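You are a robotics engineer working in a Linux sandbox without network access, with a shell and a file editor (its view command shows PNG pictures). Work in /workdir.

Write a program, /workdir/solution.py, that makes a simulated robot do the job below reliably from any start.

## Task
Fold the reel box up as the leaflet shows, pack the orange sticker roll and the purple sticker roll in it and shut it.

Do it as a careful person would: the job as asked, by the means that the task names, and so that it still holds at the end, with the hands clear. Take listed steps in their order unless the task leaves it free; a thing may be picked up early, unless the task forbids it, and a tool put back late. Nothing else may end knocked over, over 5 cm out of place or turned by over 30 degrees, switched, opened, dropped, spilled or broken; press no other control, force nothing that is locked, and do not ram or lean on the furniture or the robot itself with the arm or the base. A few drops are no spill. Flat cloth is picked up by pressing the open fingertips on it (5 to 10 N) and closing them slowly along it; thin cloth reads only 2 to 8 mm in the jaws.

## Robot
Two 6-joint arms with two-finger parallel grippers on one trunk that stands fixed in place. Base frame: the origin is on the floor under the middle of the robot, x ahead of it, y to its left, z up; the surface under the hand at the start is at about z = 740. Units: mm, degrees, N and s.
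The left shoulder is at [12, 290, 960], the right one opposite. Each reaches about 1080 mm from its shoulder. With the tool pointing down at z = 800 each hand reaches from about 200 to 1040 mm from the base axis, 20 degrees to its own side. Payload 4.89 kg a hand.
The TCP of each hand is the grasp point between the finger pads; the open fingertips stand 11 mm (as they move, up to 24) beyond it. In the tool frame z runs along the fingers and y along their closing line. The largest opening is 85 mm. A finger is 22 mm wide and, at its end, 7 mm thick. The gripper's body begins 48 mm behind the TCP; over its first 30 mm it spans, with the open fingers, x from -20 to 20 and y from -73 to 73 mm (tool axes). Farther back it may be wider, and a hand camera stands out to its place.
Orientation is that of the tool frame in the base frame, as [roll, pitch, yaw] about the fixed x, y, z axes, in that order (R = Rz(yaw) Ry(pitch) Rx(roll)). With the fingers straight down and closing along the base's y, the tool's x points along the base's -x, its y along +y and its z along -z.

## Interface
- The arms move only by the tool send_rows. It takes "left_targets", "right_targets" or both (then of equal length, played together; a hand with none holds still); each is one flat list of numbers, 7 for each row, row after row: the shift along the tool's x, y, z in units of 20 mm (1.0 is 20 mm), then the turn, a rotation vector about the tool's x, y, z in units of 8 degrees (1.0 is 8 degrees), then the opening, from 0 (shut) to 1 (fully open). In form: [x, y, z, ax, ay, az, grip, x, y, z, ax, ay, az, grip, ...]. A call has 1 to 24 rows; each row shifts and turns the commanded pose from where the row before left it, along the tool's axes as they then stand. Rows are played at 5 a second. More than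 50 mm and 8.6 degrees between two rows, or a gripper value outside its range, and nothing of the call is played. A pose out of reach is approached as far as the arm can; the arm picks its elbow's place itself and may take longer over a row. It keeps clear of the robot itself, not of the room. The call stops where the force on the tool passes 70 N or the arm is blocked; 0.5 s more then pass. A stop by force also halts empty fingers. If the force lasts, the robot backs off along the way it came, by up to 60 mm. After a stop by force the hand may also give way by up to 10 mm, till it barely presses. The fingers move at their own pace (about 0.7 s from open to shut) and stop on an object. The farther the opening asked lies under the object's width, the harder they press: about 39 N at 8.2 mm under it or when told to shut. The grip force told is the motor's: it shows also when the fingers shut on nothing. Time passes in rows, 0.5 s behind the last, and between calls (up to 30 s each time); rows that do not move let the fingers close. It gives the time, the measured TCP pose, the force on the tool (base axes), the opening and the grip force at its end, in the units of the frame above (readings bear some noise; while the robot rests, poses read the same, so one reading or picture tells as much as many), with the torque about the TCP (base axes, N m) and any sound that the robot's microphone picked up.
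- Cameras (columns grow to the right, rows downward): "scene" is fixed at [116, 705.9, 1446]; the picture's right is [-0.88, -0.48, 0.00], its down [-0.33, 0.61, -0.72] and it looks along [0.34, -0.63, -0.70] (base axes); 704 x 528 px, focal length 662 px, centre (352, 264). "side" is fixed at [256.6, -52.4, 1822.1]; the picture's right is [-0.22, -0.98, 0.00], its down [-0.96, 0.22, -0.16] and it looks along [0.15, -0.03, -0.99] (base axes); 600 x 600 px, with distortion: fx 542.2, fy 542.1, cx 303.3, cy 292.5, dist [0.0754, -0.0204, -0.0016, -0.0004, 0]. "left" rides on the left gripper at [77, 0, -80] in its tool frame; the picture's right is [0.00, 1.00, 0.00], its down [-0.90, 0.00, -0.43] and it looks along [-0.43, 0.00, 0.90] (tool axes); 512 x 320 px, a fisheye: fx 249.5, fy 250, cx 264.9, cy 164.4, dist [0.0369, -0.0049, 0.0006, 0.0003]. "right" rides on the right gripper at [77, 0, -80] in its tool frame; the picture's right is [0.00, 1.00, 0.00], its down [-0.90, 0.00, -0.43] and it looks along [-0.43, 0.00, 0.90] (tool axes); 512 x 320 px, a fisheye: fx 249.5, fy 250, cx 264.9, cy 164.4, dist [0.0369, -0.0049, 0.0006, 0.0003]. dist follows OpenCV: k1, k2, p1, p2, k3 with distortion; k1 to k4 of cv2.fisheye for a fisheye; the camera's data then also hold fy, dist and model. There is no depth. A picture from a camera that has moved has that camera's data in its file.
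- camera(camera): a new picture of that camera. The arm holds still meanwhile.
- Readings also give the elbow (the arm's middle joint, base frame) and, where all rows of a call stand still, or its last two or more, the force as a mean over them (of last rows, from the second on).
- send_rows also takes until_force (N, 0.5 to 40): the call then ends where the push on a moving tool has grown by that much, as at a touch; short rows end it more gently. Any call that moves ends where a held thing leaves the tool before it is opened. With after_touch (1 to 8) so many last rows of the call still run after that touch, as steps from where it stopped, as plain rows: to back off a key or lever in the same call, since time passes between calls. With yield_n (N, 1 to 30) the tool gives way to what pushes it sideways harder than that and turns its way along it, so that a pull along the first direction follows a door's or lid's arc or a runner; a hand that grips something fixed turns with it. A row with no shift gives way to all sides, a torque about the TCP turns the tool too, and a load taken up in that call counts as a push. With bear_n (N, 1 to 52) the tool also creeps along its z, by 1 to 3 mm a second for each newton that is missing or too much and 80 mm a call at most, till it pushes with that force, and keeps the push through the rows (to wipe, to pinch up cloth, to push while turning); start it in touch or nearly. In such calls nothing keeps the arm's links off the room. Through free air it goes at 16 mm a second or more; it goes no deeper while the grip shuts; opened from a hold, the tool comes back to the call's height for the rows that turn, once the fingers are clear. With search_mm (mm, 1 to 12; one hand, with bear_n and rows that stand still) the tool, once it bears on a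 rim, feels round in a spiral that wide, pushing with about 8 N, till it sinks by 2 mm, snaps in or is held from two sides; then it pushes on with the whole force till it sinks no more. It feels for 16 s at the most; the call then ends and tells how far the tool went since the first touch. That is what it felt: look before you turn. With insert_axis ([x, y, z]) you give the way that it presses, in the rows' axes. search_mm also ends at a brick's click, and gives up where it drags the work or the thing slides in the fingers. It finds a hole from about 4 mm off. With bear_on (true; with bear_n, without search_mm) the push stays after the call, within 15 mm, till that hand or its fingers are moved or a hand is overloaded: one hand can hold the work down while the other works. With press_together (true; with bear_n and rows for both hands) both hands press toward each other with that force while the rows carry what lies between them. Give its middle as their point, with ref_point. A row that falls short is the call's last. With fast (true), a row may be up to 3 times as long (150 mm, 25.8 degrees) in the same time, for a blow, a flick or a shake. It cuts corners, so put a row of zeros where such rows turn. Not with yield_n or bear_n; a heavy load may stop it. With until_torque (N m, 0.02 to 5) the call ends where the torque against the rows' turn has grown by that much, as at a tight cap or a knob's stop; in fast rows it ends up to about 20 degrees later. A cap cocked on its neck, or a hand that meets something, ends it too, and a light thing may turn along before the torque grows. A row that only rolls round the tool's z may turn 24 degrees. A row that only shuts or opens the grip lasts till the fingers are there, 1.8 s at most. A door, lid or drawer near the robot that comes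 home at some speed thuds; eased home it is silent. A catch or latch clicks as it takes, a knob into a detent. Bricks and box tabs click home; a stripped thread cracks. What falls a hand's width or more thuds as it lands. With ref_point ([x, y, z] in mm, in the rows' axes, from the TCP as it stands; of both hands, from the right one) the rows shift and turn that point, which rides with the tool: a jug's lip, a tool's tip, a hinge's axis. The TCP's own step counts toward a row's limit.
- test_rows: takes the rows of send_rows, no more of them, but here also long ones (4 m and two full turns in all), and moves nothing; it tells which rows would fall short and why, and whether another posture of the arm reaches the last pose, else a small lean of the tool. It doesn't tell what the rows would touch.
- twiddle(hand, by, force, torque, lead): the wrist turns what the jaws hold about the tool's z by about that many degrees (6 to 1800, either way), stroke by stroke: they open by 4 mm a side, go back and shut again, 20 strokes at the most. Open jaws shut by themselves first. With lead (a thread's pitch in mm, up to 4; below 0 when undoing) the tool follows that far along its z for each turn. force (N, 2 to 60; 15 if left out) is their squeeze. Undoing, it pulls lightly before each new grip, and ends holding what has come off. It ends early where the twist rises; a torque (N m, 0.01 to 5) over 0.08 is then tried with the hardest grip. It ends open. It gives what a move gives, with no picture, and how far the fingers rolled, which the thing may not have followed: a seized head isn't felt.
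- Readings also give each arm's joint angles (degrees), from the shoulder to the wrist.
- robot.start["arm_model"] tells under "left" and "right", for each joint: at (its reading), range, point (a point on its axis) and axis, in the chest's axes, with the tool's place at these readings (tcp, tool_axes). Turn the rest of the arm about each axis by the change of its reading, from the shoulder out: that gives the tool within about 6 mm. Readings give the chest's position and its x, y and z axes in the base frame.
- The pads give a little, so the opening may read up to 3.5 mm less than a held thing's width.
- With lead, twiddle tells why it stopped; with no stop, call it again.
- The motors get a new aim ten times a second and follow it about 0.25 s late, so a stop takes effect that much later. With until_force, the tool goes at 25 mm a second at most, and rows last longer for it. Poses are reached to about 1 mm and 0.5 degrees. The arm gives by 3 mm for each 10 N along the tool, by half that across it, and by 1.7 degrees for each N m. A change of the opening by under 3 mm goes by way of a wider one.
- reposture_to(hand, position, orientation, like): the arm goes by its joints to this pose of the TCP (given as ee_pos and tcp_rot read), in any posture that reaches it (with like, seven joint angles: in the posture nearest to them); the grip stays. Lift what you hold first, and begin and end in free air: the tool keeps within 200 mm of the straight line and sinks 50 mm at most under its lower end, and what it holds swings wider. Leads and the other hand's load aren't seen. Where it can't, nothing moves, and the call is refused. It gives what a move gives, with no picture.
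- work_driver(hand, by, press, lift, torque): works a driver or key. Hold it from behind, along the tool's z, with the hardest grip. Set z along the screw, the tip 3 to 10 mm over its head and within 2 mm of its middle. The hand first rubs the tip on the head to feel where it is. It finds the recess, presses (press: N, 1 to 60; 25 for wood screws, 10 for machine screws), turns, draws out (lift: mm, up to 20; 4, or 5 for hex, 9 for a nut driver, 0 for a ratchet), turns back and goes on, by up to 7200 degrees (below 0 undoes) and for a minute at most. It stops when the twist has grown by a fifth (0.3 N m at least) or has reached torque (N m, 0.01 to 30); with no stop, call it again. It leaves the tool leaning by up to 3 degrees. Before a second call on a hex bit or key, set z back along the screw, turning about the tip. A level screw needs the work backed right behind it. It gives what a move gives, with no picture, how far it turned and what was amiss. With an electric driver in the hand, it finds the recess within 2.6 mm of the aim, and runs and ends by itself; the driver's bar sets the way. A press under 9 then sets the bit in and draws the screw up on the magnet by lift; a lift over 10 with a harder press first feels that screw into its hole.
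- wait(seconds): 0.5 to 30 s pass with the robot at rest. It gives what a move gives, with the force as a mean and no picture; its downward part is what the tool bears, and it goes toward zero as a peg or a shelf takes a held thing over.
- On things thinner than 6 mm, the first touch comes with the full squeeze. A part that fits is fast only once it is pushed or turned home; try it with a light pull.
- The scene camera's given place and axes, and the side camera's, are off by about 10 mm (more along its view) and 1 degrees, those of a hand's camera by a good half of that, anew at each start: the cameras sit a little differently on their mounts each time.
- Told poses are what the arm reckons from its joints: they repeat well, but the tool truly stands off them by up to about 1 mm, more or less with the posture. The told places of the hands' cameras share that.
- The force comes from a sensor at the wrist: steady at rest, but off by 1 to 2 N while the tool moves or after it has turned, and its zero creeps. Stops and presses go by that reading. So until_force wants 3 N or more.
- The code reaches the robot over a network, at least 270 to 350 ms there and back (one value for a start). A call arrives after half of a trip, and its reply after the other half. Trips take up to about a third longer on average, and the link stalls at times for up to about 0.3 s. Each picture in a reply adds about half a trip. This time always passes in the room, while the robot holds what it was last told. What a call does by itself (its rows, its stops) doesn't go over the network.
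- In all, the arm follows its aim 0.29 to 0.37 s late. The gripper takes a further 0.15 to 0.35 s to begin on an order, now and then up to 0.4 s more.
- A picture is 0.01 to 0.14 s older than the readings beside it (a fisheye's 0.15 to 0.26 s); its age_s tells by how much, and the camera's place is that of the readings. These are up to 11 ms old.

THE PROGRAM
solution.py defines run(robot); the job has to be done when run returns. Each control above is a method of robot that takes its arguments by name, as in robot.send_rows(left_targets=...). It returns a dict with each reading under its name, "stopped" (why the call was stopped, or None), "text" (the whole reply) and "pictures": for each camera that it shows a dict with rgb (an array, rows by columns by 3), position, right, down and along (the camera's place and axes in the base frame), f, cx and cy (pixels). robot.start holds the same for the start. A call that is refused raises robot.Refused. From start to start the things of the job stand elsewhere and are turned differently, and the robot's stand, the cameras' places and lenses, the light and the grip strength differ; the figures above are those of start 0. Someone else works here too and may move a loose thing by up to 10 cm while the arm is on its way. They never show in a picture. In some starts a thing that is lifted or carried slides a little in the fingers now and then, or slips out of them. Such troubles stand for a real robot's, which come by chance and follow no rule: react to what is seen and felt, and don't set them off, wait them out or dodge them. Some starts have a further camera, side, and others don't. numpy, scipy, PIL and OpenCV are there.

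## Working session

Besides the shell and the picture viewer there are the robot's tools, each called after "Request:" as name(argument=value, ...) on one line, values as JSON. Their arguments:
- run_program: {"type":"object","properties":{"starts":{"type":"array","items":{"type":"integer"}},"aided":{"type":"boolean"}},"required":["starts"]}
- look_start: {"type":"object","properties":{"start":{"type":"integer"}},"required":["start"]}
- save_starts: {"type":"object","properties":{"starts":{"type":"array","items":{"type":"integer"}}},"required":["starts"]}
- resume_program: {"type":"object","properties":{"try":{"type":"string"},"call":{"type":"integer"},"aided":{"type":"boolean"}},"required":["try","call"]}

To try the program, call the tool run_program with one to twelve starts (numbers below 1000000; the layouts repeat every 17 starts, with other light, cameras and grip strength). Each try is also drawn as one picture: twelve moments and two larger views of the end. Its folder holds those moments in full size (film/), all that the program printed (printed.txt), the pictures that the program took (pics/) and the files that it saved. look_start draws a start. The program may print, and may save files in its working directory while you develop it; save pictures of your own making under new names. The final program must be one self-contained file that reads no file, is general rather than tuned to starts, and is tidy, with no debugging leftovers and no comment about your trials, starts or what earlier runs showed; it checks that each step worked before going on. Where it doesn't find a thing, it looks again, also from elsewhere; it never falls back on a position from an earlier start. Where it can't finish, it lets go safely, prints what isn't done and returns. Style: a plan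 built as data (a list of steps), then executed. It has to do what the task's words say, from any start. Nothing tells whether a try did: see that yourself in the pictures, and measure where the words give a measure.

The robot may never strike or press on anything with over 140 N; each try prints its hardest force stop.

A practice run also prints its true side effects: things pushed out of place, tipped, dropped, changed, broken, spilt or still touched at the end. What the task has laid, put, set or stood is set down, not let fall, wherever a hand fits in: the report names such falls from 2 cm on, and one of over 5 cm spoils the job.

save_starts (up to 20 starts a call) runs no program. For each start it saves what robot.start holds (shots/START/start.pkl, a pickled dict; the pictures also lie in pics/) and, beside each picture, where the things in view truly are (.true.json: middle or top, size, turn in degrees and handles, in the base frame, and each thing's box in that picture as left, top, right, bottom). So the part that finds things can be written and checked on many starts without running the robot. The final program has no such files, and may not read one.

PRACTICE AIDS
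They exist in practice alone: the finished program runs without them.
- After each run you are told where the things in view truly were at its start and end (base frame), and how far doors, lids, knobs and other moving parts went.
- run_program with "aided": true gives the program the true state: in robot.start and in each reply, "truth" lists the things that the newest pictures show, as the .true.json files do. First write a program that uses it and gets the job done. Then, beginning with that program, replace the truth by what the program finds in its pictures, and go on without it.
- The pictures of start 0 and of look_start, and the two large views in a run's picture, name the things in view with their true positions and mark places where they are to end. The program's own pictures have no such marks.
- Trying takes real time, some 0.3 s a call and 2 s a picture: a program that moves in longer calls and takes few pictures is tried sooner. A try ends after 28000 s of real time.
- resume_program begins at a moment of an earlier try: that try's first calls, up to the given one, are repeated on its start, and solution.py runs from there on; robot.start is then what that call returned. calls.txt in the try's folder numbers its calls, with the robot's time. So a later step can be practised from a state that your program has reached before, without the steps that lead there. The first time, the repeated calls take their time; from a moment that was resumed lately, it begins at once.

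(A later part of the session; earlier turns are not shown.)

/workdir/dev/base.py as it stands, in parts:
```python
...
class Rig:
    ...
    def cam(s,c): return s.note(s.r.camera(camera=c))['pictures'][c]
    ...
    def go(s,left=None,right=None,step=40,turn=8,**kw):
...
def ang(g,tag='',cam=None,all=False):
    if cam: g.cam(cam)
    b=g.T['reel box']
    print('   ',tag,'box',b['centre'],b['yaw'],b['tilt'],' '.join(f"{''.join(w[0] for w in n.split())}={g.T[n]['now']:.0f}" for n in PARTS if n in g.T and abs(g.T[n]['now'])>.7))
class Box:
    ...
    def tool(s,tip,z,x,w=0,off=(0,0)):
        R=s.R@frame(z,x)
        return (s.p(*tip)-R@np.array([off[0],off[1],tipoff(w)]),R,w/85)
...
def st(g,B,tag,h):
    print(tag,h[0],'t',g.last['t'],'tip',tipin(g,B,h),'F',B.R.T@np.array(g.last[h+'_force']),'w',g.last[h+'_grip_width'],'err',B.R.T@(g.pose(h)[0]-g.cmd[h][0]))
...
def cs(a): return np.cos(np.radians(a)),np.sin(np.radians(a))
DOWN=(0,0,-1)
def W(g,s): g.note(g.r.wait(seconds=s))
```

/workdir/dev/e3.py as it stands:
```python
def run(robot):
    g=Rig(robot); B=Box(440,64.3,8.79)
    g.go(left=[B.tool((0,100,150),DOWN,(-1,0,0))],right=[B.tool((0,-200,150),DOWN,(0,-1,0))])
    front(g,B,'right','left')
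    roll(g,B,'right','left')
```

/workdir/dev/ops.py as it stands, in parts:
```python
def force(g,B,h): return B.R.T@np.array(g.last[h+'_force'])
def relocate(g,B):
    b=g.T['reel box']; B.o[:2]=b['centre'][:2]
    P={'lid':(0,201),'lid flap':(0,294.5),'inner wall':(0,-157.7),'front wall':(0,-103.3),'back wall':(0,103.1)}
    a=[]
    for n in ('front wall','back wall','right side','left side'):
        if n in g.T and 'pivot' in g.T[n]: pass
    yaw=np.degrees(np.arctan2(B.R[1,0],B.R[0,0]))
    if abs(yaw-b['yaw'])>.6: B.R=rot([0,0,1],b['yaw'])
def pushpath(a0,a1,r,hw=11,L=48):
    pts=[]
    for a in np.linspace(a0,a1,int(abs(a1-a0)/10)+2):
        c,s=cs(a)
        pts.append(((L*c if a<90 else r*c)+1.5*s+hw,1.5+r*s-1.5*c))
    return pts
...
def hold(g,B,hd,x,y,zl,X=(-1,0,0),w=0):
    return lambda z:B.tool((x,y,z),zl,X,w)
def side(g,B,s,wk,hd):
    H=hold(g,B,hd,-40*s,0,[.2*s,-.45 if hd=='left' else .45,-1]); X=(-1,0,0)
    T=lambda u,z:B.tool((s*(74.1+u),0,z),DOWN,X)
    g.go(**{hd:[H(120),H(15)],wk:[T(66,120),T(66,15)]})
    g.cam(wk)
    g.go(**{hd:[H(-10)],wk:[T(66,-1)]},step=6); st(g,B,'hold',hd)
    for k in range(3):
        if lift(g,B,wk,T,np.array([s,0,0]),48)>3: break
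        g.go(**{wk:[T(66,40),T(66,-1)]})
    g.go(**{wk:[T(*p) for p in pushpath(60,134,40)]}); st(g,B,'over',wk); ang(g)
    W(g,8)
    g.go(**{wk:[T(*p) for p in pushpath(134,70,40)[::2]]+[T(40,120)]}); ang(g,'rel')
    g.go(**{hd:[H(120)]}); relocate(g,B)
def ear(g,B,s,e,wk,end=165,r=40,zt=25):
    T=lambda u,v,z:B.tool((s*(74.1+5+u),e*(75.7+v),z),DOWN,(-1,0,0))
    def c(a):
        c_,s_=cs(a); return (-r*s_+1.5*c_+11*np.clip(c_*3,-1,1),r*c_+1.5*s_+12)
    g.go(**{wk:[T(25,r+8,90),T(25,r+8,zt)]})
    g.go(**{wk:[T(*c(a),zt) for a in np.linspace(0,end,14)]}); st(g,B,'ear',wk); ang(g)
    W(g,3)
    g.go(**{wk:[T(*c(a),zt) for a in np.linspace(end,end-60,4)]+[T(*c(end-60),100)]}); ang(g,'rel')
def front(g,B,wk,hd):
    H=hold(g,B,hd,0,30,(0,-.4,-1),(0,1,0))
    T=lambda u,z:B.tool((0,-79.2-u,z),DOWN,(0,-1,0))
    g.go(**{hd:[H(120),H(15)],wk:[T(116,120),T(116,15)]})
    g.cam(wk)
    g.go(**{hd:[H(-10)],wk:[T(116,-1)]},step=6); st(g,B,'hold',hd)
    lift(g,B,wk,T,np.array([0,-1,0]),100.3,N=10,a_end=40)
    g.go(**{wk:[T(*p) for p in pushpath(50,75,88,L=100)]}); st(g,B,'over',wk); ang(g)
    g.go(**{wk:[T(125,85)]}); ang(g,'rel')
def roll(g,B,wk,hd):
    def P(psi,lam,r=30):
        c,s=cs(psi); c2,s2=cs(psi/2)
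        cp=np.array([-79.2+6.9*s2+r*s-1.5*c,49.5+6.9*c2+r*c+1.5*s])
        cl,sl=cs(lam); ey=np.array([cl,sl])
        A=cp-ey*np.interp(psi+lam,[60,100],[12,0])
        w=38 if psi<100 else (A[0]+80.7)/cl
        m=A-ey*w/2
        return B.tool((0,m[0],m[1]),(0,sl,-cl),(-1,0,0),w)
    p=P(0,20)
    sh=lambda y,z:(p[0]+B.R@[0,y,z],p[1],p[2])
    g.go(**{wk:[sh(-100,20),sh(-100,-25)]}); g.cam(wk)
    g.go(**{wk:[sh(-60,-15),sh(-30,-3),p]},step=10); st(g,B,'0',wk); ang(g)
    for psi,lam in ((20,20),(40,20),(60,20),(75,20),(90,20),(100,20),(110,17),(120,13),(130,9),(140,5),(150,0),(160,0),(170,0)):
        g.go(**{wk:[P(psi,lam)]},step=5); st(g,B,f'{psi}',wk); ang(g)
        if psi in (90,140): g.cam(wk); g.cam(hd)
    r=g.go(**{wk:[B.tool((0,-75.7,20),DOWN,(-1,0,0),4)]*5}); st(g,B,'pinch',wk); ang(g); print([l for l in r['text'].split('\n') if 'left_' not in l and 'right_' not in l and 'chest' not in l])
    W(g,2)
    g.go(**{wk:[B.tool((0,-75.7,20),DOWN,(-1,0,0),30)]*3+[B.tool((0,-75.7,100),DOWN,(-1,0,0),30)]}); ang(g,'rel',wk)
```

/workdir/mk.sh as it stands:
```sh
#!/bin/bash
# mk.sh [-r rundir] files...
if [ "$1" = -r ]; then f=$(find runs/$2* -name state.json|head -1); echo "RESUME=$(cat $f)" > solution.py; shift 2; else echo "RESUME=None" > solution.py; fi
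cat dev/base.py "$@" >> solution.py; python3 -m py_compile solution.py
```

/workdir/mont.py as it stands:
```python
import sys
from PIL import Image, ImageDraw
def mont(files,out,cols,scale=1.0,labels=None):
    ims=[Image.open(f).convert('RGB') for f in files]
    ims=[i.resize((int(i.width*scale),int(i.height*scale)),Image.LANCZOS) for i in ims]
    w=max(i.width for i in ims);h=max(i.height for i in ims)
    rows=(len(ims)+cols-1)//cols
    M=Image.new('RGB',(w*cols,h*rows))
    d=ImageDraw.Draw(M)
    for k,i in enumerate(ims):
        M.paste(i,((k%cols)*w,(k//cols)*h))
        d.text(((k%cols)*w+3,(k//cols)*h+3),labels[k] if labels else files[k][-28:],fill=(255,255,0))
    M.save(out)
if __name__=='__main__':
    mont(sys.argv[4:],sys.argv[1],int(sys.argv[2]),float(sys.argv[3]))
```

```bash
cd /workdir; d=$(ls -d runs/*|tail -1); head -24 $d/printed.txt; ls $d/pics | tr '\n' ' '
```

```text
resumed 128.1
hold l t 138.9 tip [-0.1 30.3  5.8] F [-7.6  0.4 45.4] w 0.0 err [-0.2  0.5 15.7]
in 108.3 7.5 r t 140.7 tip [  -0.5 -190.6   -0.3] F [-2.  -6.   3.3] w 0.0 err [-0.5 -3.   0.7]
up r t 142.7 tip [  -0.7 -167.    62.3] F [ 0.7 -1.4  1.1] w 0.0 err [-0.7 -0.9  0.5]
     box [440.0, 64.0, 741.0] 8.0 0 ls=65 rs=70 lfe=90 rfe=91 lbe=90 rbe=91 fw=27 wt=13 iw=12
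over r t 144.5 tip [  -0.7 -117.7   86.1] F [0.5 0.4 1.8] w 0.0 err [-0.8 -0.1 -0. ]
     box [440.0, 64.0, 741.0] 8.0 0 ls=65 rs=70 lfe=90 rfe=91 lbe=90 rbe=91 fw=48 wt=38 iw=13
    rel box [440.0, 64.0, 741.0] 8.0 0 ls=65 rs=70 lfe=90 rfe=91 lbe=90 rbe=91 fw=18 wt=15
0 r t 154.9 tip [   0.2 -109.5   75.5] F [ 0.2 -0.8  0.1] w 38.2 err [ 0.2  0.3 -0.4]
     box [440.0, 64.0, 741.0] 8.0 0 ls=65 rs=70 lfe=90 rfe=91 lbe=90 rbe=91 fw=18 wt=15
20 r t 156.5 tip [  0.1 -97.9  73.7] F [-0.2 -0.4  0.2] w 38.2 err [ 0.   0.4 -0.8]
     box [441.0, 64.0, 741.0] 8.0 0 ls=65 rs=70 lfe=90 rfe=91 lbe=90 rbe=91 fw=18 wt=15
40 r t 158.1 tip [ -0.1 -87.5  68.5] F [-0.1 -0.6 -0.2] w 38.2 err [-0.1  0.3 -0.9]
     box [441.0, 64.0, 741.0] 8.0 0 ls=65 rs=70 lfe=90 rfe=91 lbe=90 rbe=91 fw=18 wt=15
60 r t 159.9 tip [  0.2 -73.   62.6] F [0.2 0.2 0.1] w 38.2 err [ 0.1  1.  -0.7]
     box [441.0, 64.0, 741.0] 8.0 0 ls=65 rs=70 lfe=90 rfe=91 lbe=90 rbe=91 fw=18 wt=15
75 r t 161.6 tip [ -0.5 -65.5  56.6] F [ 0.  -0.4  0.8] w 38.2 err [-0.5  0.1 -0.6]
     box [441.0, 64.0, 741.0] 8.0 0 ls=65 rs=70 lfe=90 rfe=91 lbe=90 rbe=91 fw=18 wt=15
90 r t 163.0 tip [  0.3 -61.5  49.1] F [0.6 0.5 0.4] w 38.2 err [ 0.3  0.7 -0.3]
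     box [441.0, 64.0, 741.0] 8.0 0 ls=65 rs=70 lfe=90 rfe=91 lbe=90 rbe=91 fw=18 wt=15
100 r t 166.1 tip [ -0.3 -61.7  42.7] F [-1.   0.1  0.1] w 38.9 err [-0.3  0.6 -0.9]
     box [441.0, 64.0, 741.0] 8.0 0 ls=65 rs=70 lfe=90 rfe=91 lbe=90 rbe=91 fw=18 wt=15
110 r t 168.0 tip [  0.5 -62.8  38.9] F [-0.1  0.4 -0.2] w 38.2 err [ 0.4  0.  -0.3]
     box [441.0, 64.0, 741.0] 8.0 0 ls=65 rs=70 lfe=90 rfe=91 lbe=90 rbe=91 fw=18 wt=15
067_scene.json 067_scene.png 071_right.json 071_right.png 079_right.json 079_right.png 087_right.json 087_right.png 089_left.json 089_left.png 096_right.json 096_right.png 097_left.json 097_left.png 105_right.json 105_right.png 
```

```bash
cd /workdir; python3 - <<'E'
s=open('dev/ops.py').read()
s=s.replace("""    g.go(**{wk:[T(*p) for p in pushpath(50,75,88,L=100)]}); st(g,B,'over',wk); ang(g)
    g.go(**{wk:[T(125,85)]}); ang(g,'rel')
""","""    g.go(**{wk:[T(97*cs(a)[0]+12.5,97*cs(a)[1]-np.interp(a,[40,100],[2,10])) for a in (50,60,70,80,90,100)]}); st(g,B,'over',wk); ang(g)
    for a in (30,45,60):
        g.go(**{wk:[T(-53*cs(a)[1]+11.5,48+53*cs(a)[0]-10)]}); st(g,B,'over',wk); ang(g)
    W(g,5); g.cam(hd)
    g.go(**{wk:[T(0,85),T(60,80),T(100,70)]}); ang(g,'rel')
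""")
s=s.replace("""[sh(-100,20),sh(-100,-25)]""","""[sh(-80,20),sh(-80,-20)]""").replace("sh(-60,-15),sh(-30,-3)","sh(-50,-15),sh(-25,-3)")
s=s.replace("""        g.go(**{wk:[P(psi,lam)]},step=5); st(g,B,f'{psi}',wk); ang(g)""","""        g.go(**{wk:[P(psi,lam)]},step=5); ang(g,f'{psi} {force(g,B,wk)} {g.last[wk+"_grip_width"]}')""")
open('dev/ops.py','w').write(s)
E
./mk.sh -r 009 dev/ops.py dev/e3.py
```

```text
(no output)
```

Request:
resume_program(try="009_start7", call=49, aided=true)

```text
start 7: the program ran to its end; ended at 195 s after 37 calls; force stops 0; side effects: reel box is still touched; picture: runs/011_start7/film.png
truly, at the start (base frame, mm): reel box middle [437.0, 64.0, 741.0], turned 9.0 degrees; sticker roll middle [389.0, -202.0, 750.0], turned 72.0 degrees; reel box inside top [437.0, 65.0, 743.0], turned 9.0 degrees; sticker roll middle [595.0, -358.0, 750.0], turned 42.0 degrees; reel box right side middle [534.0, 79.0, 741.0], turned to -0.0 degrees (shut 90.0, open 0.0); reel box right back ear middle [519.0, 180.0, 741.0], turned to 0.0 degrees (shut 90.0, open 0.0); reel box right front ear middle [550.0, -25.0, 741.0], turned to -0.0 degrees (shut 90.0, open 0.0); reel box back wall middle [422.0, 166.0, 741.0], turned to -0.0 degrees (shut 90.0, open 0.0); reel box front wall middle [453.0, -39.0, 741.0], turned to -0.0 degrees (shut 90.0, open 0.0); reel box right lid wing middle [493.0, 279.0, 741.0], turned to 0.0 degrees (shut 90.0, open 0.0); reel box wall top middle [457.0, -66.0, 741.0], turned to -0.0 degrees (shut 90.0, open 0.0); reel box inner wall middle [461.0, -92.0, 741.0], turned to 0.0 degrees (shut 90.0, open 0.0); reel box left side middle [340.0, 49.0, 741.0], turned to -0.0 degrees (shut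 90.0, open 0.0); reel box lid middle [407.0, 262.0, 741.0], turned to 0.0 degrees (shut 90.0, open 0.0); leaflet middle [830.0, -30.0, 873.0], turned -86.0 degrees; reel box left back ear middle [325.0, 150.0, 741.0], turned to 0.0 degrees (shut 90.0, open 0.0)
truly, at the end (base frame, mm): reel box middle [442.0, 65.0, 741.0], turned 8.0 degrees; sticker roll middle [389.0, -202.0, 750.0], turned 72.0 degrees; reel box inside top [441.0, 67.0, 743.0], turned 8.0 degrees; sticker roll middle [595.0, -358.0, 750.0], turned 42.0 degrees; reel box inner wall middle [456.0, -33.0, 812.0], turned to 1.5 degrees (shut 90.0, open 0.0); reel box right back ear middle [482.0, 147.0, 770.0], turned to 90.6 degrees (shut 90.0, open 0.0); reel box left back ear middle [377.0, 132.0, 772.0], turned to 89.8 degrees (shut 90.0, open 0.0); reel box back wall middle [427.0, 167.0, 741.0], turned to 0.0 degrees (shut 90.0, open 0.0); reel box wall top middle [457.0, -38.0, 785.0], turned to 43.6 degrees (shut 90.0, open 0.0); reel box right side middle [519.0, 76.0, 765.0], turned to 79.2 degrees (shut 90.0, open 0.0); reel box left side middle [362.0, 53.0, 765.0], turned to 75.0 degrees (shut 90.0, open 0.0); reel box front wall middle [455.0, -26.0, 762.0], turned to 57.3 degrees (shut 90.0, open 0.0); reel box left front ear middle [401.0, -18.0, 772.0], turned to 89.9 degrees (shut 90.0, open 0.0); reel box right front ear middle [502.0, -2.0, 771.0], turned to 90.7 degrees (shut 90.0, open 0.0); reel box lid middle [412.0, 264.0, 741.0], turned to -0.0 degrees (shut 90.0, open 0.0); reel box left lid wing middle [325.0, 254.0, 742.0], turned to 0.3 degrees (shut 90.0, open 0.0)
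truly, parts that move: reel box right side turns from 90 (shut) to 0 (open) degrees: -0 at the start, -0 to 85.7 on the way, 79.2 at the end; reel box right back ear turns from 90 (shut) to 0 (open) degrees: 0 at the start, 0 to 90.7 on the way, 90.6 at the end; reel box right front ear turns from 90 (shut) to 0 (open) degrees: -0 at the start, -0 to 142.3 on the way, 90.7 at the end; reel box back wall turns from 90 (shut) to 0 (open) degrees: -0 at the start, -0.1 to 0.4 on the way, 0 at the end; reel box front wall turns from 90 (shut) to 0 (open) degrees: -0 at the start, -0 to 99.6 on the way, 57.3 at the end; reel box right lid wing turns from 90 (shut) to 0 (open) degrees: 0 at the start, 0 to 0.3 on the way, 0.3 at the end; reel box wall top turns from 90 (shut) to 0 (open) degrees: -0 at the start, -0.3 to 82.6 on the way, 43.6 at the end; reel box inner wall turns from 90 (shut) to 0 (open) degrees: 0 at the start, 0 to 13.5 on the way, 1.5 at the end
  1.4]
     box [440.0, 65.0, 741.0] 8.0 0 ls=71 rs=70 lfe=126 rfe=127 lbe=90 rbe=91 fw=100 wt=46 iw=14
    rel box [440.0, 65.0, 741.0] 8.0 0 ls=70 rs=70 lfe=90 rfe=91 lbe=90 rbe=91 fw=57 wt=25 iw=2
0 r t 164.2 tip [  -0.3 -109.3   75.1] F [ 0.3 -0.4  0.4] w 38.2 err [-0.3  0.5 -0.8]
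     box [441.0, 64.0, 741.0] 8.0 0 ls=70 rs=70 lfe=90 rfe=91 lbe=90 rbe=91 fw=75 wt=27 iw=2
    20 [-1.2 -1.   0.2] 38.2 box [441.0, 64.0, 741.0] 8.0 0 ls=70 rs=70 lfe=90 rfe=91 lbe=90 rbe=91 fw=82 wt=28 iw=2
    40 [-0.2 -1.2  1.6] 38.2 box [441.0, 64.0, 741.0] 8.0 0 ls=70 rs=70 lfe=96 rfe=96 lbe=90 rbe=91 fw=89 wt=30 iw=3
    60 [ 0.3 -1.3  0.9] 38.2 box [441.0, 64.0, 741.0] 8.0 0 ls=70 rs=71 lfe=111 rfe=111 lbe=90 rbe=91 fw=96 wt=37 iw=5
    75 [-0.4 -1.7  3.4] 38.5 box [441.0, 64.0, 741.0] 8.0 0 ls=70 rs=70 lfe=119 rfe=119 lbe=90 rbe=91 fw=98 wt=45 iw=8
    90 [-1.9 -1.  10.3] 39.2 box [441.0, 64.0, 741.0] 8.0 0 ls=72 rs=71 lfe=128 rfe=128 lbe=90 rbe=91 fw=99 wt=51 iw=10
    100 [-3.1 -0.1 17.8] 40.7 box [441.0, 64.0, 741.0] 8.0 0 ls=74 rs=73 lfe=132 rfe=133 lbe=90 rbe=91 fw=99 wt=55 iw=11
    110 [-5.2  2.  25.5] 41.8 box [441.0, 64.0, 741.0] 8.0 0 ls=74 rs=74 lfe=133 rfe=134 lbe=90 rbe=91 fw=99 wt=57 iw=11
    120 [-2.5  8.2 18.4] 53.3 box [441.0, 64.0, 741.0] 8.0 0 ls=76 rs=76 lfe=136 rfe=136 lbe=90 rbe=91 fw=98 wt=62 iw=11
    130 [-4.3  6.6 25.7] 39.6 box [441.0, 64.0, 741.0] 8.0 0 ls=86 rs=86 lfe=143 rfe=142 lbe=90 rbe=91 fw=93 wt=83 iw=3
    140 [ 1.  -6.2 12.1] 33.5 box [441.0, 64.0, 741.0] 8.0 0 ls=79 rs=85 lfe=118 rfe=125 lbe=90 rbe=91 fw=92 wt=69 iw=2
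    150 [ 0.2 -7.9 15.5] 30.2 box [441.0, 64.0, 741.0] 8.0 0 ls=82 rs=83 lfe=121 rfe=129 lbe=90 rbe=91 fw=94 wt=72 iw=4
    160 [-2.2 -2.  20.5] 30.2 box [441.0, 64.0, 741.0] 8.0 0 ls=82 rs=83 lfe=122 rfe=126 lbe=90 rbe=91 fw=93 wt=73 iw=3
    170 [-2.3  2.8 24.5] 30.2 box [441.0, 64.0, 741.0] 8.0 0 ls=82 rs=83 lfe=121 rfe=121 lbe=90 rbe=91 fw=92 wt=77
  STOP stopped in row 3 (right hand): the held thing left the tool; the commanded pose is now the measured one
pinch r t 189.6 tip [  2.3 -72.2  31.8] F [-1.2  0.1  5.2] w 31.0 err [0. 0. 0.]
     box [442.0, 65.0, 741.0] 8.0 0 ls=82 rs=83 lfe=116 rfe=114 lbe=90 rbe=91 fw=89 wt=76 iw=5
['t: 189.6', "right joints allow a turn about the tool's z of: [150.0, -190.0]", 'stopped in row 3 (right hand): the held thing left the tool; the commanded pose is now the measured one']
    rel box [442.0, 65.0, 741.0] 8.0 0 ls=75 rs=79 lfe=90 rfe=91 lbe=90 rbe=91 fw=57 wt=44 iw=2
```

```bash
cd /workdir; d=$(ls -d runs/*|tail -1); head -16 $d/printed.txt; python3 mont.py /tmp/a.png 3 1 $(ls $d/pics/*t.png | tail -6)
```

```text
resumed 128.1
hold l t 138.2 tip [-0.2 30.9  5.8] F [-8.1  0.5 45.8] w 0.0 err [-0.3  1.  15.7]
in 108.3 7.8 r t 139.5 tip [  -0.7 -190.6   -0.2] F [ 0.8 -5.4  2.1] w 0.0 err [-0.7 -2.9  0.8]
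up r t 141.5 tip [  -0.8 -167.4   61.7] F [-0.2 -1.4  1.2] w 0.0 err [-0.8 -1.3 -0.1]
     box [440.0, 65.0, 741.0] 8.0 0 ls=65 rs=70 lfe=90 rfe=91 lbe=90 rbe=91 fw=26 wt=14 iw=12
over r t 143.8 tip [ -1.4 -74.9  85.7] F [-0.1  0.8  2.1] w 0.0 err [-1.4 -0.   0.2]
     box [440.0, 65.0, 741.0] 8.0 0 ls=65 rs=70 lfe=90 rfe=91 lbe=90 rbe=91 fw=83 wt=31 iw=9
over r t 145.0 tip [ -1.2 -64.5  83.9] F [0.6 1.2 2. ] w 0.0 err [-1.2 -0.3 -0. ]
     box [440.0, 65.0, 741.0] 8.0 0 ls=65 rs=70 lfe=102 rfe=100 lbe=90 rbe=91 fw=92 wt=28 iw=8
over r t 146.2 tip [ -1.1 -53.2  76.3] F [-0.   0.4  3.3] w 0.0 err [-1.1  0.1  0.8]
     box [440.0, 65.0, 741.0] 8.0 0 ls=67 rs=70 lfe=114 rfe=116 lbe=90 rbe=91 fw=98 wt=34 iw=10
over r t 147.3 tip [ -0.8 -45.   65.9] F [0.6 0.2 5.5] w 0.0 err [-0.8 -0.2  1.4]
     box [440.0, 65.0, 741.0] 8.0 0 ls=71 rs=70 lfe=126 rfe=127 lbe=90 rbe=91 fw=100 wt=46 iw=14
    rel box [440.0, 65.0, 741.0] 8.0 0 ls=70 rs=70 lfe=90 rfe=91 lbe=90 rbe=91 fw=57 wt=25 iw=2
0 r t 164.2 tip [  -0.3 -109.3   75.1] F [ 0.3 -0.4  0.4] w 38.2 err [-0.3  0.5 -0.8]
     box [441.0, 64.0, 741.0] 8.0 0 ls=70 rs=70 lfe=90 rfe=91 lbe=90 rbe=91 fw=75 wt=27 iw=2
```

View /tmp/a.png

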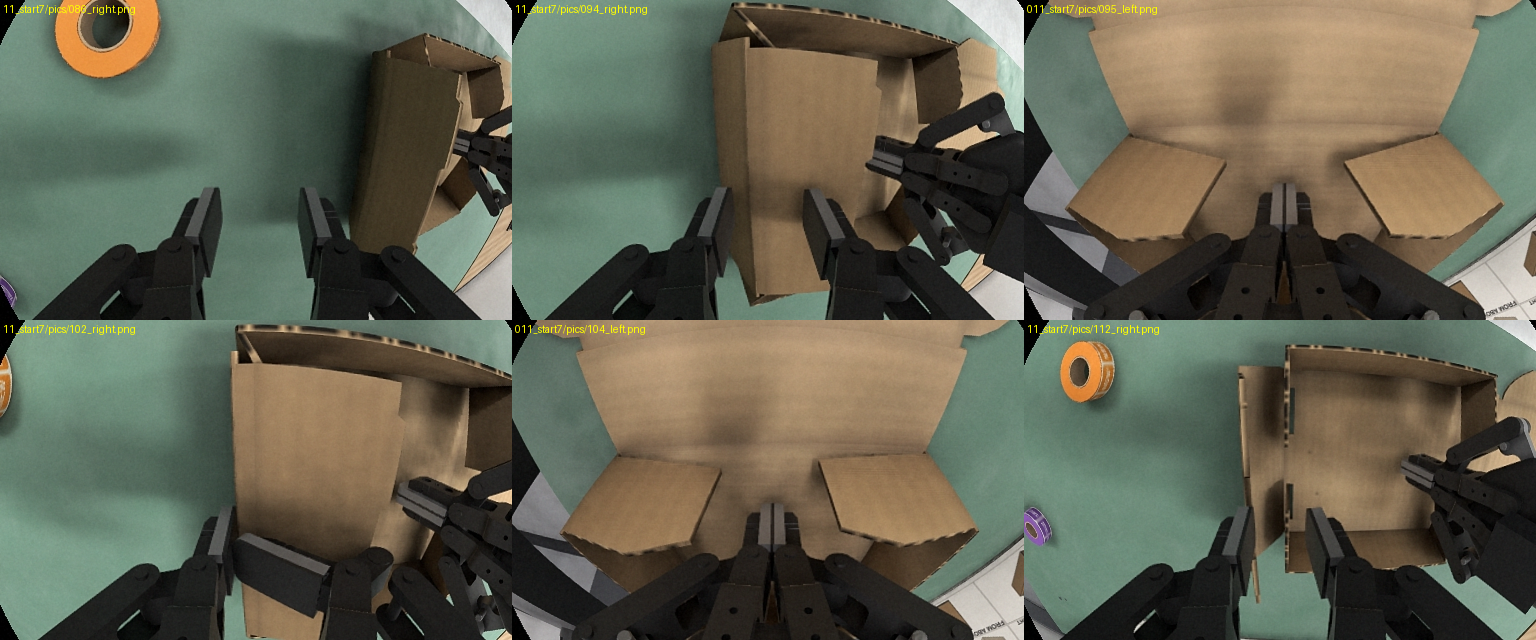

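```bash
cd /workdir; python3 - <<'E'
s=open('dev/ops.py').read()
s=s.replace("""    g.go(**{wk:[T(*p) for p in pushpath(60,134,40)]}); st(g,B,'over',wk); ang(g)
    W(g,8)
    g.go(**{wk:[T(*p) for p in pushpath(134,70,40)[::2]]""","""    g.go(**{wk:[T(*p) for p in pushpath(60,140,42)]}); st(g,B,'over',wk); ang(g)
    for a in (148,154,160,166,172):
        g.go(**{wk:[T(*pushpath(a,a,42)[0])]}); st(g,B,'over',wk); ang(g)
        if g.T[('right' if s>0 else 'left')+' side']['now']>146: break
    W(g,10); ang(g)
    g.go(**{wk:[T(*p) for p in pushpath(140,70,42)[::2]]""")
s=s.replace("""    g.go(**{wk:[T(25,r+8,90),T(25,r+8,zt)]})
    g.go(**{wk:[T(*c(a),zt) for a in np.linspace(0,end,14)]})""","""    g.go(**{wk:[T(50,r,90),T(50,r,zt)]})
    g.go(**{wk:[T(*c(a),zt) for a in np.linspace(-30,end,16)]})""").replace("74.1+5+u","74.1+2+u").replace("end=165","end=160")
s+='''
def nudge(g,B,s,wk):
    T=lambda u,z:B.tool((s*(74.1+1.5+11+u),0,z),DOWN,(-1,0,0))
    g.go(**{wk:[T(25,90),T(25,35)]}); g.go(**{wk:[T(-2,35)]},step=10); st(g,B,'nudge',wk); ang(g)
    g.go(**{wk:[T(15,35),T(15,100)]}); ang(g)
'''
open('dev/ops.py','w').write(s)
E
cat > dev/e3.py <<'E'
def run(robot):
    g=Rig(robot); B=Box(437.36,63.66,8.79)
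    side(g,B,1,'right','left')
    g.go(right=[B.tool((50,-150,150),DOWN,(-1,0,0))],left=[B.tool((0,50,150),DOWN,(-1,0,0))])
    side(g,B,-1,'right','left')
    H=hold(g,B,'left',0,150,(0,-.2,-1),(0,1,0),85)
    g.go(left=[H(120),H(10)]); g.go(left=[H(-7)],step=6); g.cam('right')
    ear(g,B,-1,-1,'right'); ear(g,B,1,-1,'right')
    g.go(left=[H(120)]); relocate(g,B)
    H=hold(g,B,'right',0,-150,(0,.2,-1),(0,-1,0),85)
    g.go(right=[H(120),H(10)]); g.go(right=[H(-7)],step=6); g.cam('left')
    g.go(left=[B.tool((0,150,120),DOWN,(-1,0,0))])
    ear(g,B,-1,1,'left'); ear(g,B,1,1,'left')
    nudge(g,B,1,'left'); nudge(g,B,-1,'left')
    g.go(right=[H(120)]); ang(g,'end','scene');relocate(g,B)
    g.go(left=[B.tool((0,100,150),DOWN,(-1,0,0))],right=[B.tool((0,-200,150),DOWN,(0,-1,0))])
    front(g,B,'right','left')
    roll(g,B,'right','left')
E
./mk.sh dev/ops.py dev/e3.py
```

```text
(no output)
```

Request:
run_program(starts=[7], aided=true)

```text
start 7: the program ran to its end; ended at 222 s after 97 calls; force stops 0; side effects: reel box is still touched; picture: runs/012_start7/film.png
truly, at the start (base frame, mm): reel box middle [437.0, 64.0, 741.0], turned 9.0 degrees; sticker roll middle [389.0, -202.0, 750.0], turned 72.0 degrees; reel box inside top [437.0, 65.0, 743.0], turned 9.0 degrees; sticker roll middle [595.0, -358.0, 750.0], turned 42.0 degrees; reel box right side middle [534.0, 79.0, 741.0], turned to -0.0 degrees (shut 90.0, open 0.0); reel box right back ear middle [519.0, 180.0, 741.0], turned to 0.0 degrees (shut 90.0, open 0.0); reel box right front ear middle [550.0, -25.0, 741.0], turned to -0.0 degrees (shut 90.0, open 0.0); reel box back wall middle [422.0, 166.0, 741.0], turned to -0.0 degrees (shut 90.0, open 0.0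); reel box front wall middle [453.0, -39.0, 741.0], turned to -0.0 degrees (shut 90.0, open 0.0); reel box right lid wing middle [493.0, 279.0, 741.0], turned to 0.0 degrees (shut 90.0, open 0.0); reel box wall top middle [457.0, -66.0, 741.0], turned to -0.0 degrees (shut 90.0, open 0.0); reel box inner wall middle [461.0, -92.0, 741.0], turned to 0.0 degrees (shut 90.0, open 0.0); reel box left side middle [340.0, 49.0, 741.0], turned to -0.0 degrees (shut 90.0, open 0.0); reel box lid middle [407.0, 262.0, 741.0], turned to 0.0 degrees (shut 90.0, open 0.0); leaflet middle [830.0, -30.0, 873.0], turned -86.0 degrees; reel box left back ear middle [325.0, 150.0, 741.0], turned to 0.0 degrees (shut 90.0, open 0.0)
truly, at the end (base frame, mm): reel box middle [442.0, 64.0, 741.0], turned 8.0 degrees; sticker roll middle [389.0, -202.0, 750.0], turned 72.0 degrees; reel box inside top [441.0, 66.0, 743.0], turned 8.0 degrees; sticker roll middle [595.0, -358.0, 750.0], turned 42.0 degrees; reel box left back ear middle [385.0, 132.0, 765.0], turned to 90.2 degrees (shut 90.0, open 0.0); reel box right back ear middle [476.0, 146.0, 764.0], turned to 89.1 degrees (shut 90.0, open 0.0); reel box back wall middle [427.0, 166.0, 741.0], turned to 0.3 degrees (shut 90.0, open 0.0); reel box left side middle [369.0, 53.0, 766.0], turned to 91.3 degrees (shut 90.0, open 0.0); reel box right side middle [514.0, 75.0, 766.0], turned to 91.9 degrees (shut 90.0, open 0.0); reel box left front ear middle [409.0, -17.0, 765.0], turned to 90.6 degrees (shut 90.0, open 0.0); reel box right front ear middle [496.0, -5.0, 765.0], turned to 89.3 degrees (shut 90.0, open 0.0); reel box front wall middle [456.0, -38.0, 744.0], turned to 6.7 degrees (shut 90.0, open 0.0); reel box wall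 top middle [460.0, -65.0, 748.0], turned to 5.8 degrees (shut 90.0, open 0.0); reel box inner wall middle [464.0, -91.0, 753.0], turned to -1.4 degrees (shut 90.0, open 0.0); reel box lid middle [412.0, 263.0, 742.0], turned to -0.3 degrees (shut 90.0, open 0.0); reel box left lid wing middle [325.0, 253.0, 742.0], turned to 0.3 degrees (shut 90.0, open 0.0)
truly, parts that move: reel box right side turns from 90 (shut) to 0 (open) degrees: -0 at the start, -0 to 155.5 on the way, 91.9 at the end; reel box right back ear turns from 90 (shut) to 0 (open) degrees: 0 at the start, -61.6 to 154.9 on the way, 89.1 at the end; reel box right front ear turns from 90 (shut) to 0 (open) degrees: -0 at the start, -61.6 to 155.3 on the way, 89.3 at the end; reel box back wall turns from 90 (shut) to 0 (open) degrees: -0 at the start, -0.1 to 0.3 on the way, 0.3 at the end; reel box front wall turns from 90 (shut) to 0 (open) degrees: -0 at the start, -0.3 to 24.7 on the way, 6.7 at the end; reel box right lid wing turns from 90 (shut) to 0 (open) degrees: 0 at the start, 0 to 0.3 on the way, 0.3 at the end; reel box wall top turns from 90 (shut) to 0 (open) degrees: -0 at the start, -0.5 to 14.6 on the way, 5.8 at the end; reel box inner wall turns from 90 (shut) to 0 (open) degrees: 0 at the start, -1.5 to 13.3 on the way, -1.4 at the end
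=90 rbe=89 fw=7 wt=6 iw=-2
over r t 172.2 tip [ -0.1 -53.3  74.8] F [-0.3  2.7  0.7] w 0.0 err [-0.1 -0.1 -0.7]
     box [440.0, 64.0, 741.0] 9.0 0 ls=91 rs=92 lfe=91 rfe=89 lbe=90 rbe=89 fw=7 wt=6 iw=-2
over r t 173.3 tip [  0.4 -45.2  63.8] F [0.2 2.  1. ] w 0.0 err [ 0.4 -0.5 -0.7]
     box [440.0, 64.0, 741.0] 8.0 0 ls=91 rs=92 lfe=91 rfe=89 lbe=90 rbe=89 fw=7 wt=6 iw=-2
    rel box [441.0, 64.0, 741.0] 8.0 0 ls=91 rs=92 lfe=91 rfe=89 lbe=90 rbe=89 fw=7 wt=6 iw=-2
0 r t 189.2 tip [   0.2 -109.7   74.8] F [0.3 0.6 0.1] w 38.2 err [ 0.2  0.2 -1.1]
     box [441.0, 64.0, 741.0] 8.0 0 ls=91 rs=92 lfe=91 rfe=89 lbe=90 rbe=89 fw=7 wt=6 iw=-2
    20 [-0.2 -0.2  0. ] 38.2 box [441.0, 64.0, 741.0] 8.0 0 ls=91 rs=92 lfe=91 rfe=89 lbe=90 rbe=89 fw=7 wt=6 iw=-2
    40 [-0.4 -0.2  0.1] 38.2 box [441.0, 64.0, 741.0] 8.0 0 ls=91 rs=92 lfe=91 rfe=89 lbe=90 rbe=89 fw=7 wt=6 iw=-2
    60 [-0.1 -0.2  0. ] 38.2 box [441.0, 64.0, 741.0] 8.0 0 ls=91 rs=92 lfe=91 rfe=89 lbe=90 rbe=89 fw=7 wt=6 iw=-2
    75 [0.5 0.8 0.6] 38.2 box [441.0, 64.0, 741.0] 8.0 0 ls=91 rs=92 lfe=91 rfe=89 lbe=90 rbe=89 fw=7 wt=6 iw=-2
    90 [ 0.2  0.7 -0.4] 38.2 box [441.0, 64.0, 741.0] 8.0 0 ls=91 rs=92 lfe=91 rfe=89 lbe=90 rbe=89 fw=7 wt=6 iw=-2
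    100 [0.4 0.4 1.2] 38.9 box [441.0, 64.0, 741.0] 8.0 0 ls=91 rs=92 lfe=91 rfe=89 lbe=90 rbe=89 fw=7 wt=6 iw=-2
    110 [ 0.2  1.4 -0.3] 37.4 box [441.0, 64.0, 741.0] 8.0 0 ls=91 rs=92 lfe=91 rfe=89 lbe=90 rbe=89 fw=7 wt=6 iw=-2
    120 [ 0.2  0.7 -0.4] 35.6 box [441.0, 64.0, 741.0] 8.0 0 ls=91 rs=92 lfe=91 rfe=89 lbe=90 rbe=89 fw=7 wt=6 iw=-2
    130 [0.2 0.2 0. ] 32.8 box [441.0, 64.0, 741.0] 8.0 0 ls=91 rs=92 lfe=91 rfe=89 lbe=90 rbe=89 fw=7 wt=6 iw=-2
    140 [-0.1  0.4 -0.4] 28.8 box [441.0, 64.0, 741.0] 8.0 0 ls=91 rs=92 lfe=91 rfe=89 lbe=90 rbe=89 fw=7 wt=6 iw=-2
    150 [0.4 0.9 0.5] 24.8 box [441.0, 64.0, 741.0] 8.0 0 ls=91 rs=92 lfe=91 rfe=89 lbe=90 rbe=89 fw=7 wt=6 iw=-2
    160 [0.6 1.1 0.3] 19.4 box [441.0, 64.0, 741.0] 8.0 0 ls=91 rs=92 lfe=91 rfe=89 lbe=90 rbe=89 fw=7 wt=6 iw=-2
    170 [0.5 1.7 0.5] 14.8 box [441.0, 64.0, 741.0] 8.0 0 ls=91 rs=92 lfe=91 rfe=89 lbe=90 rbe=89 fw=7 wt=6 iw=-2
pinch r t 215.9 tip [  0.5 -75.2  19.1] F [-0.4  1.   0.6] w 3.2 err [ 0.5  0.5 -0.9]
     box [441.0, 64.0, 741.0] 8.0 0 ls=91 rs=92 lfe=91 rfe=89 lbe=90 rbe=89 fw=7 wt=6 iw=-2
['t: 215.9', "right joints allow a turn about the tool's z of: [150.0, -190.0]"]
    rel box [442.0, 64.0, 741.0] 8.0 0 ls=91 rs=92 lfe=91 rfe=89 lbe=90 rbe=89 fw=7 wt=6 iw=-1
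```

```bash
cd /workdir; d=$(ls -d runs/*|tail -1); head -n -22 $d/printed.txt | sed 's/ w 0.0 err.*//; s/^ *box/ box/' | awk '{printf "%s%s",$0,($0~/box/?"\n":"")}' | cut -c1-170
```

```text
hold l t 6.6 tip [-40.3  -0.3   4. ] F [-2.4  3.2 37.2]in 56.0 8.4 r t 8.1 tip [133.3   0.    0.2] F [8.6 1.7 0. ]in 53.0 17.7 r t 9.3 tip [133.2  -0.    0.7] F [17.8  0.
over r t 14.7 tip [55.   0.2 31.7] F [4.5 1.1 5.4] box [437.0, 63.0, 741.0] 9.0 0 rs=136 rfe=-3 rbe=-3
over r t 15.9 tip [52.8  0.2 29.2] F [7.  1.3 7.4] box [437.0, 63.0, 741.0] 9.0 0 rs=141 rfe=-12 rbe=-12
over r t 17.1 tip [50.9  0.2 26.8] F [ 6.6  0.4 10.4] box [437.0, 63.0, 741.0] 9.0 0 rs=145 rfe=-22 rbe=-22
over r t 18.3 tip [49.1  0.2 24.2] F [ 5.9 -2.4 14.6] box [437.0, 63.0, 741.0] 9.0 0 rs=149 rfe=-34 rbe=-34
 box [437.0, 63.0, 741.0] 9.0 0 rs=156 rfe=-62 rbe=-62
    rel box [437.0, 63.0, 741.0] 9.0 0 rs=93 rfe=-34 rbe=-34
hold l t 41.5 tip [39.7  1.   3.7] F [-9.7  4.6 40.3]in 56.0 2.5 r t 42.9 tip [-132.4   -0.2   -0.2] F [-1.6  0.1  3. ]in 50.6 13.2 r t 44.3 tip [-130.5   -0.2   -0. ] F 
over r t 50.7 tip [-54.9  -0.2  30.4] F [-1.1 -0.   3.9] box [441.0, 64.0, 741.0] 9.0 0 ls=134 rs=93 rfe=-34 rbe=-34
over r t 52.0 tip [-52.3  -0.1  27.8] F [-5.1 -0.6  7.4] box [441.0, 64.0, 741.0] 9.0 0 ls=139 rs=93 lfe=-7 rfe=-34 lbe=-7 rbe=-34
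over r t 53.2 tip [-50.2  -0.3  25.3] F [-6.  -0.6 11.4] box [441.0, 64.0, 741.0] 9.0 0 ls=143 rs=93 lfe=-18 rfe=-34 lbe=-18 rbe=-34
over r t 54.5 tip [-48.4  -0.   22.9] F [-7.9 -1.5 14.5] box [441.0, 64.0, 741.0] 9.0 0 ls=148 rs=93 lfe=-30 rfe=-34 lbe=-30 rbe=-34
 box [441.0, 64.0, 741.0] 9.0 0 ls=152 rs=93 lfe=-51 rfe=-34 lbe=-51 rbe=-34
    rel box [441.0, 64.0, 741.0] 9.0 0 ls=91 rs=93 lfe=-26 rfe=-34 lbe=-26 rbe=-34
ear r t 82.8 tip [-51.1 -50.8  24.9] F [ 0.3 -0.4  0.3] box [440.0, 64.0, 742.0] 9.0 0 ls=84 rs=93 lfe=157 rfe=-34 lbe=-26 rbe=-34
    rel box [440.0, 64.0, 742.0] 9.0 0 ls=84 rs=93 lfe=91 rfe=-34 lbe=-26 rbe=-34
ear r t 95.7 tip [ 49.4 -50.7  25. ] F [-1.3  0.3  0.3] box [440.0, 64.0, 742.0] 9.0 0 ls=84 rs=86 lfe=91 rfe=155 lbe=-26 rbe=-34
    rel box [440.0, 64.0, 742.0] 9.0 0 ls=84 rs=86 lfe=91 rfe=90 lbe=-26 rbe=-34
ear l t 119.5 tip [-50.2  51.2  24.5] F [ 0.8  0.5 -0.3] box [440.0, 64.0, 742.0] 9.0 0 ls=85 rs=86 lfe=91 rfe=89 lbe=156 rbe=-34
    rel box [440.0, 64.0, 742.0] 9.0 0 ls=84 rs=86 lfe=91 rfe=89 lbe=90 rbe=-34
ear l t 132.2 tip [48.9 50.9 24.2] F [-0.7  0.8 -0.1] box [440.0, 64.0, 742.0] 9.0 0 ls=84 rs=86 lfe=91 rfe=89 lbe=90 rbe=155
    rel box [440.0, 64.0, 742.0] 9.0 0 ls=84 rs=85 lfe=91 rfe=89 lbe=90 rbe=89
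nudge l t 143.0 tip [85.3  0.8 34.3] F [ 2.4  0.9 -0.4] box [440.0, 64.0, 742.0] 9.0 0 ls=84 rs=92 lfe=91 rfe=89 lbe=90 rbe=89
 box [440.0, 64.0, 742.0] 9.0 0 ls=84 rs=92 lfe=91 rfe=89 lbe=90 rbe=89
nudge l t 149.8 tip [-85.5   0.2  33.4] F [-3.   0.1  0.1] box [440.0, 64.0, 742.0] 9.0 0 ls=92 rs=92 lfe=91 rfe=89 lbe=90 rbe=89
 box [440.0, 64.0, 742.0] 9.0 0 ls=91 rs=92 lfe=91 rfe=89 lbe=90 rbe=89
    end box [440.0, 64.0, 742.0] 9.0 0 ls=91 rs=92 lfe=91 rfe=89 lbe=90 rbe=89
hold l t 163.2 tip [-0.3 30.   5.8] F [-7.4  0.2 45.5]in 108.3 8.2 r t 164.6 tip [  -0.4 -190.8   -0.1] F [-1.8 -5.6  5. ]up r t 166.6 tip [  -0.4 -167.7   61.1] F [-0.2 
over r t 169.7 tip [ -0.2 -74.8  85.1] F [0.4 2.6 0.5] box [440.0, 64.0, 741.0] 9.0 0 ls=91 rs=92 lfe=91 rfe=89 lbe=90 rbe=89 fw=7 wt=6 iw=-2
over r t 170.9 tip [  0.1 -64.4  83. ] F [0.2 1.6 0.9] box [440.0, 64.0, 741.0] 9.0 0 ls=91 rs=92 lfe=91 rfe=89 lbe=90 rbe=89 fw=7 wt=6 iw=-2
over r t 172.2 tip [ -0.1 -53.3  74.8] F [-0.3  2.7  0.7] box [440.0, 64.0, 741.0] 9.0 0 ls=91 rs=92 lfe=91 rfe=89 lbe=90 rbe=89 fw=7 wt=6 iw=-2
```

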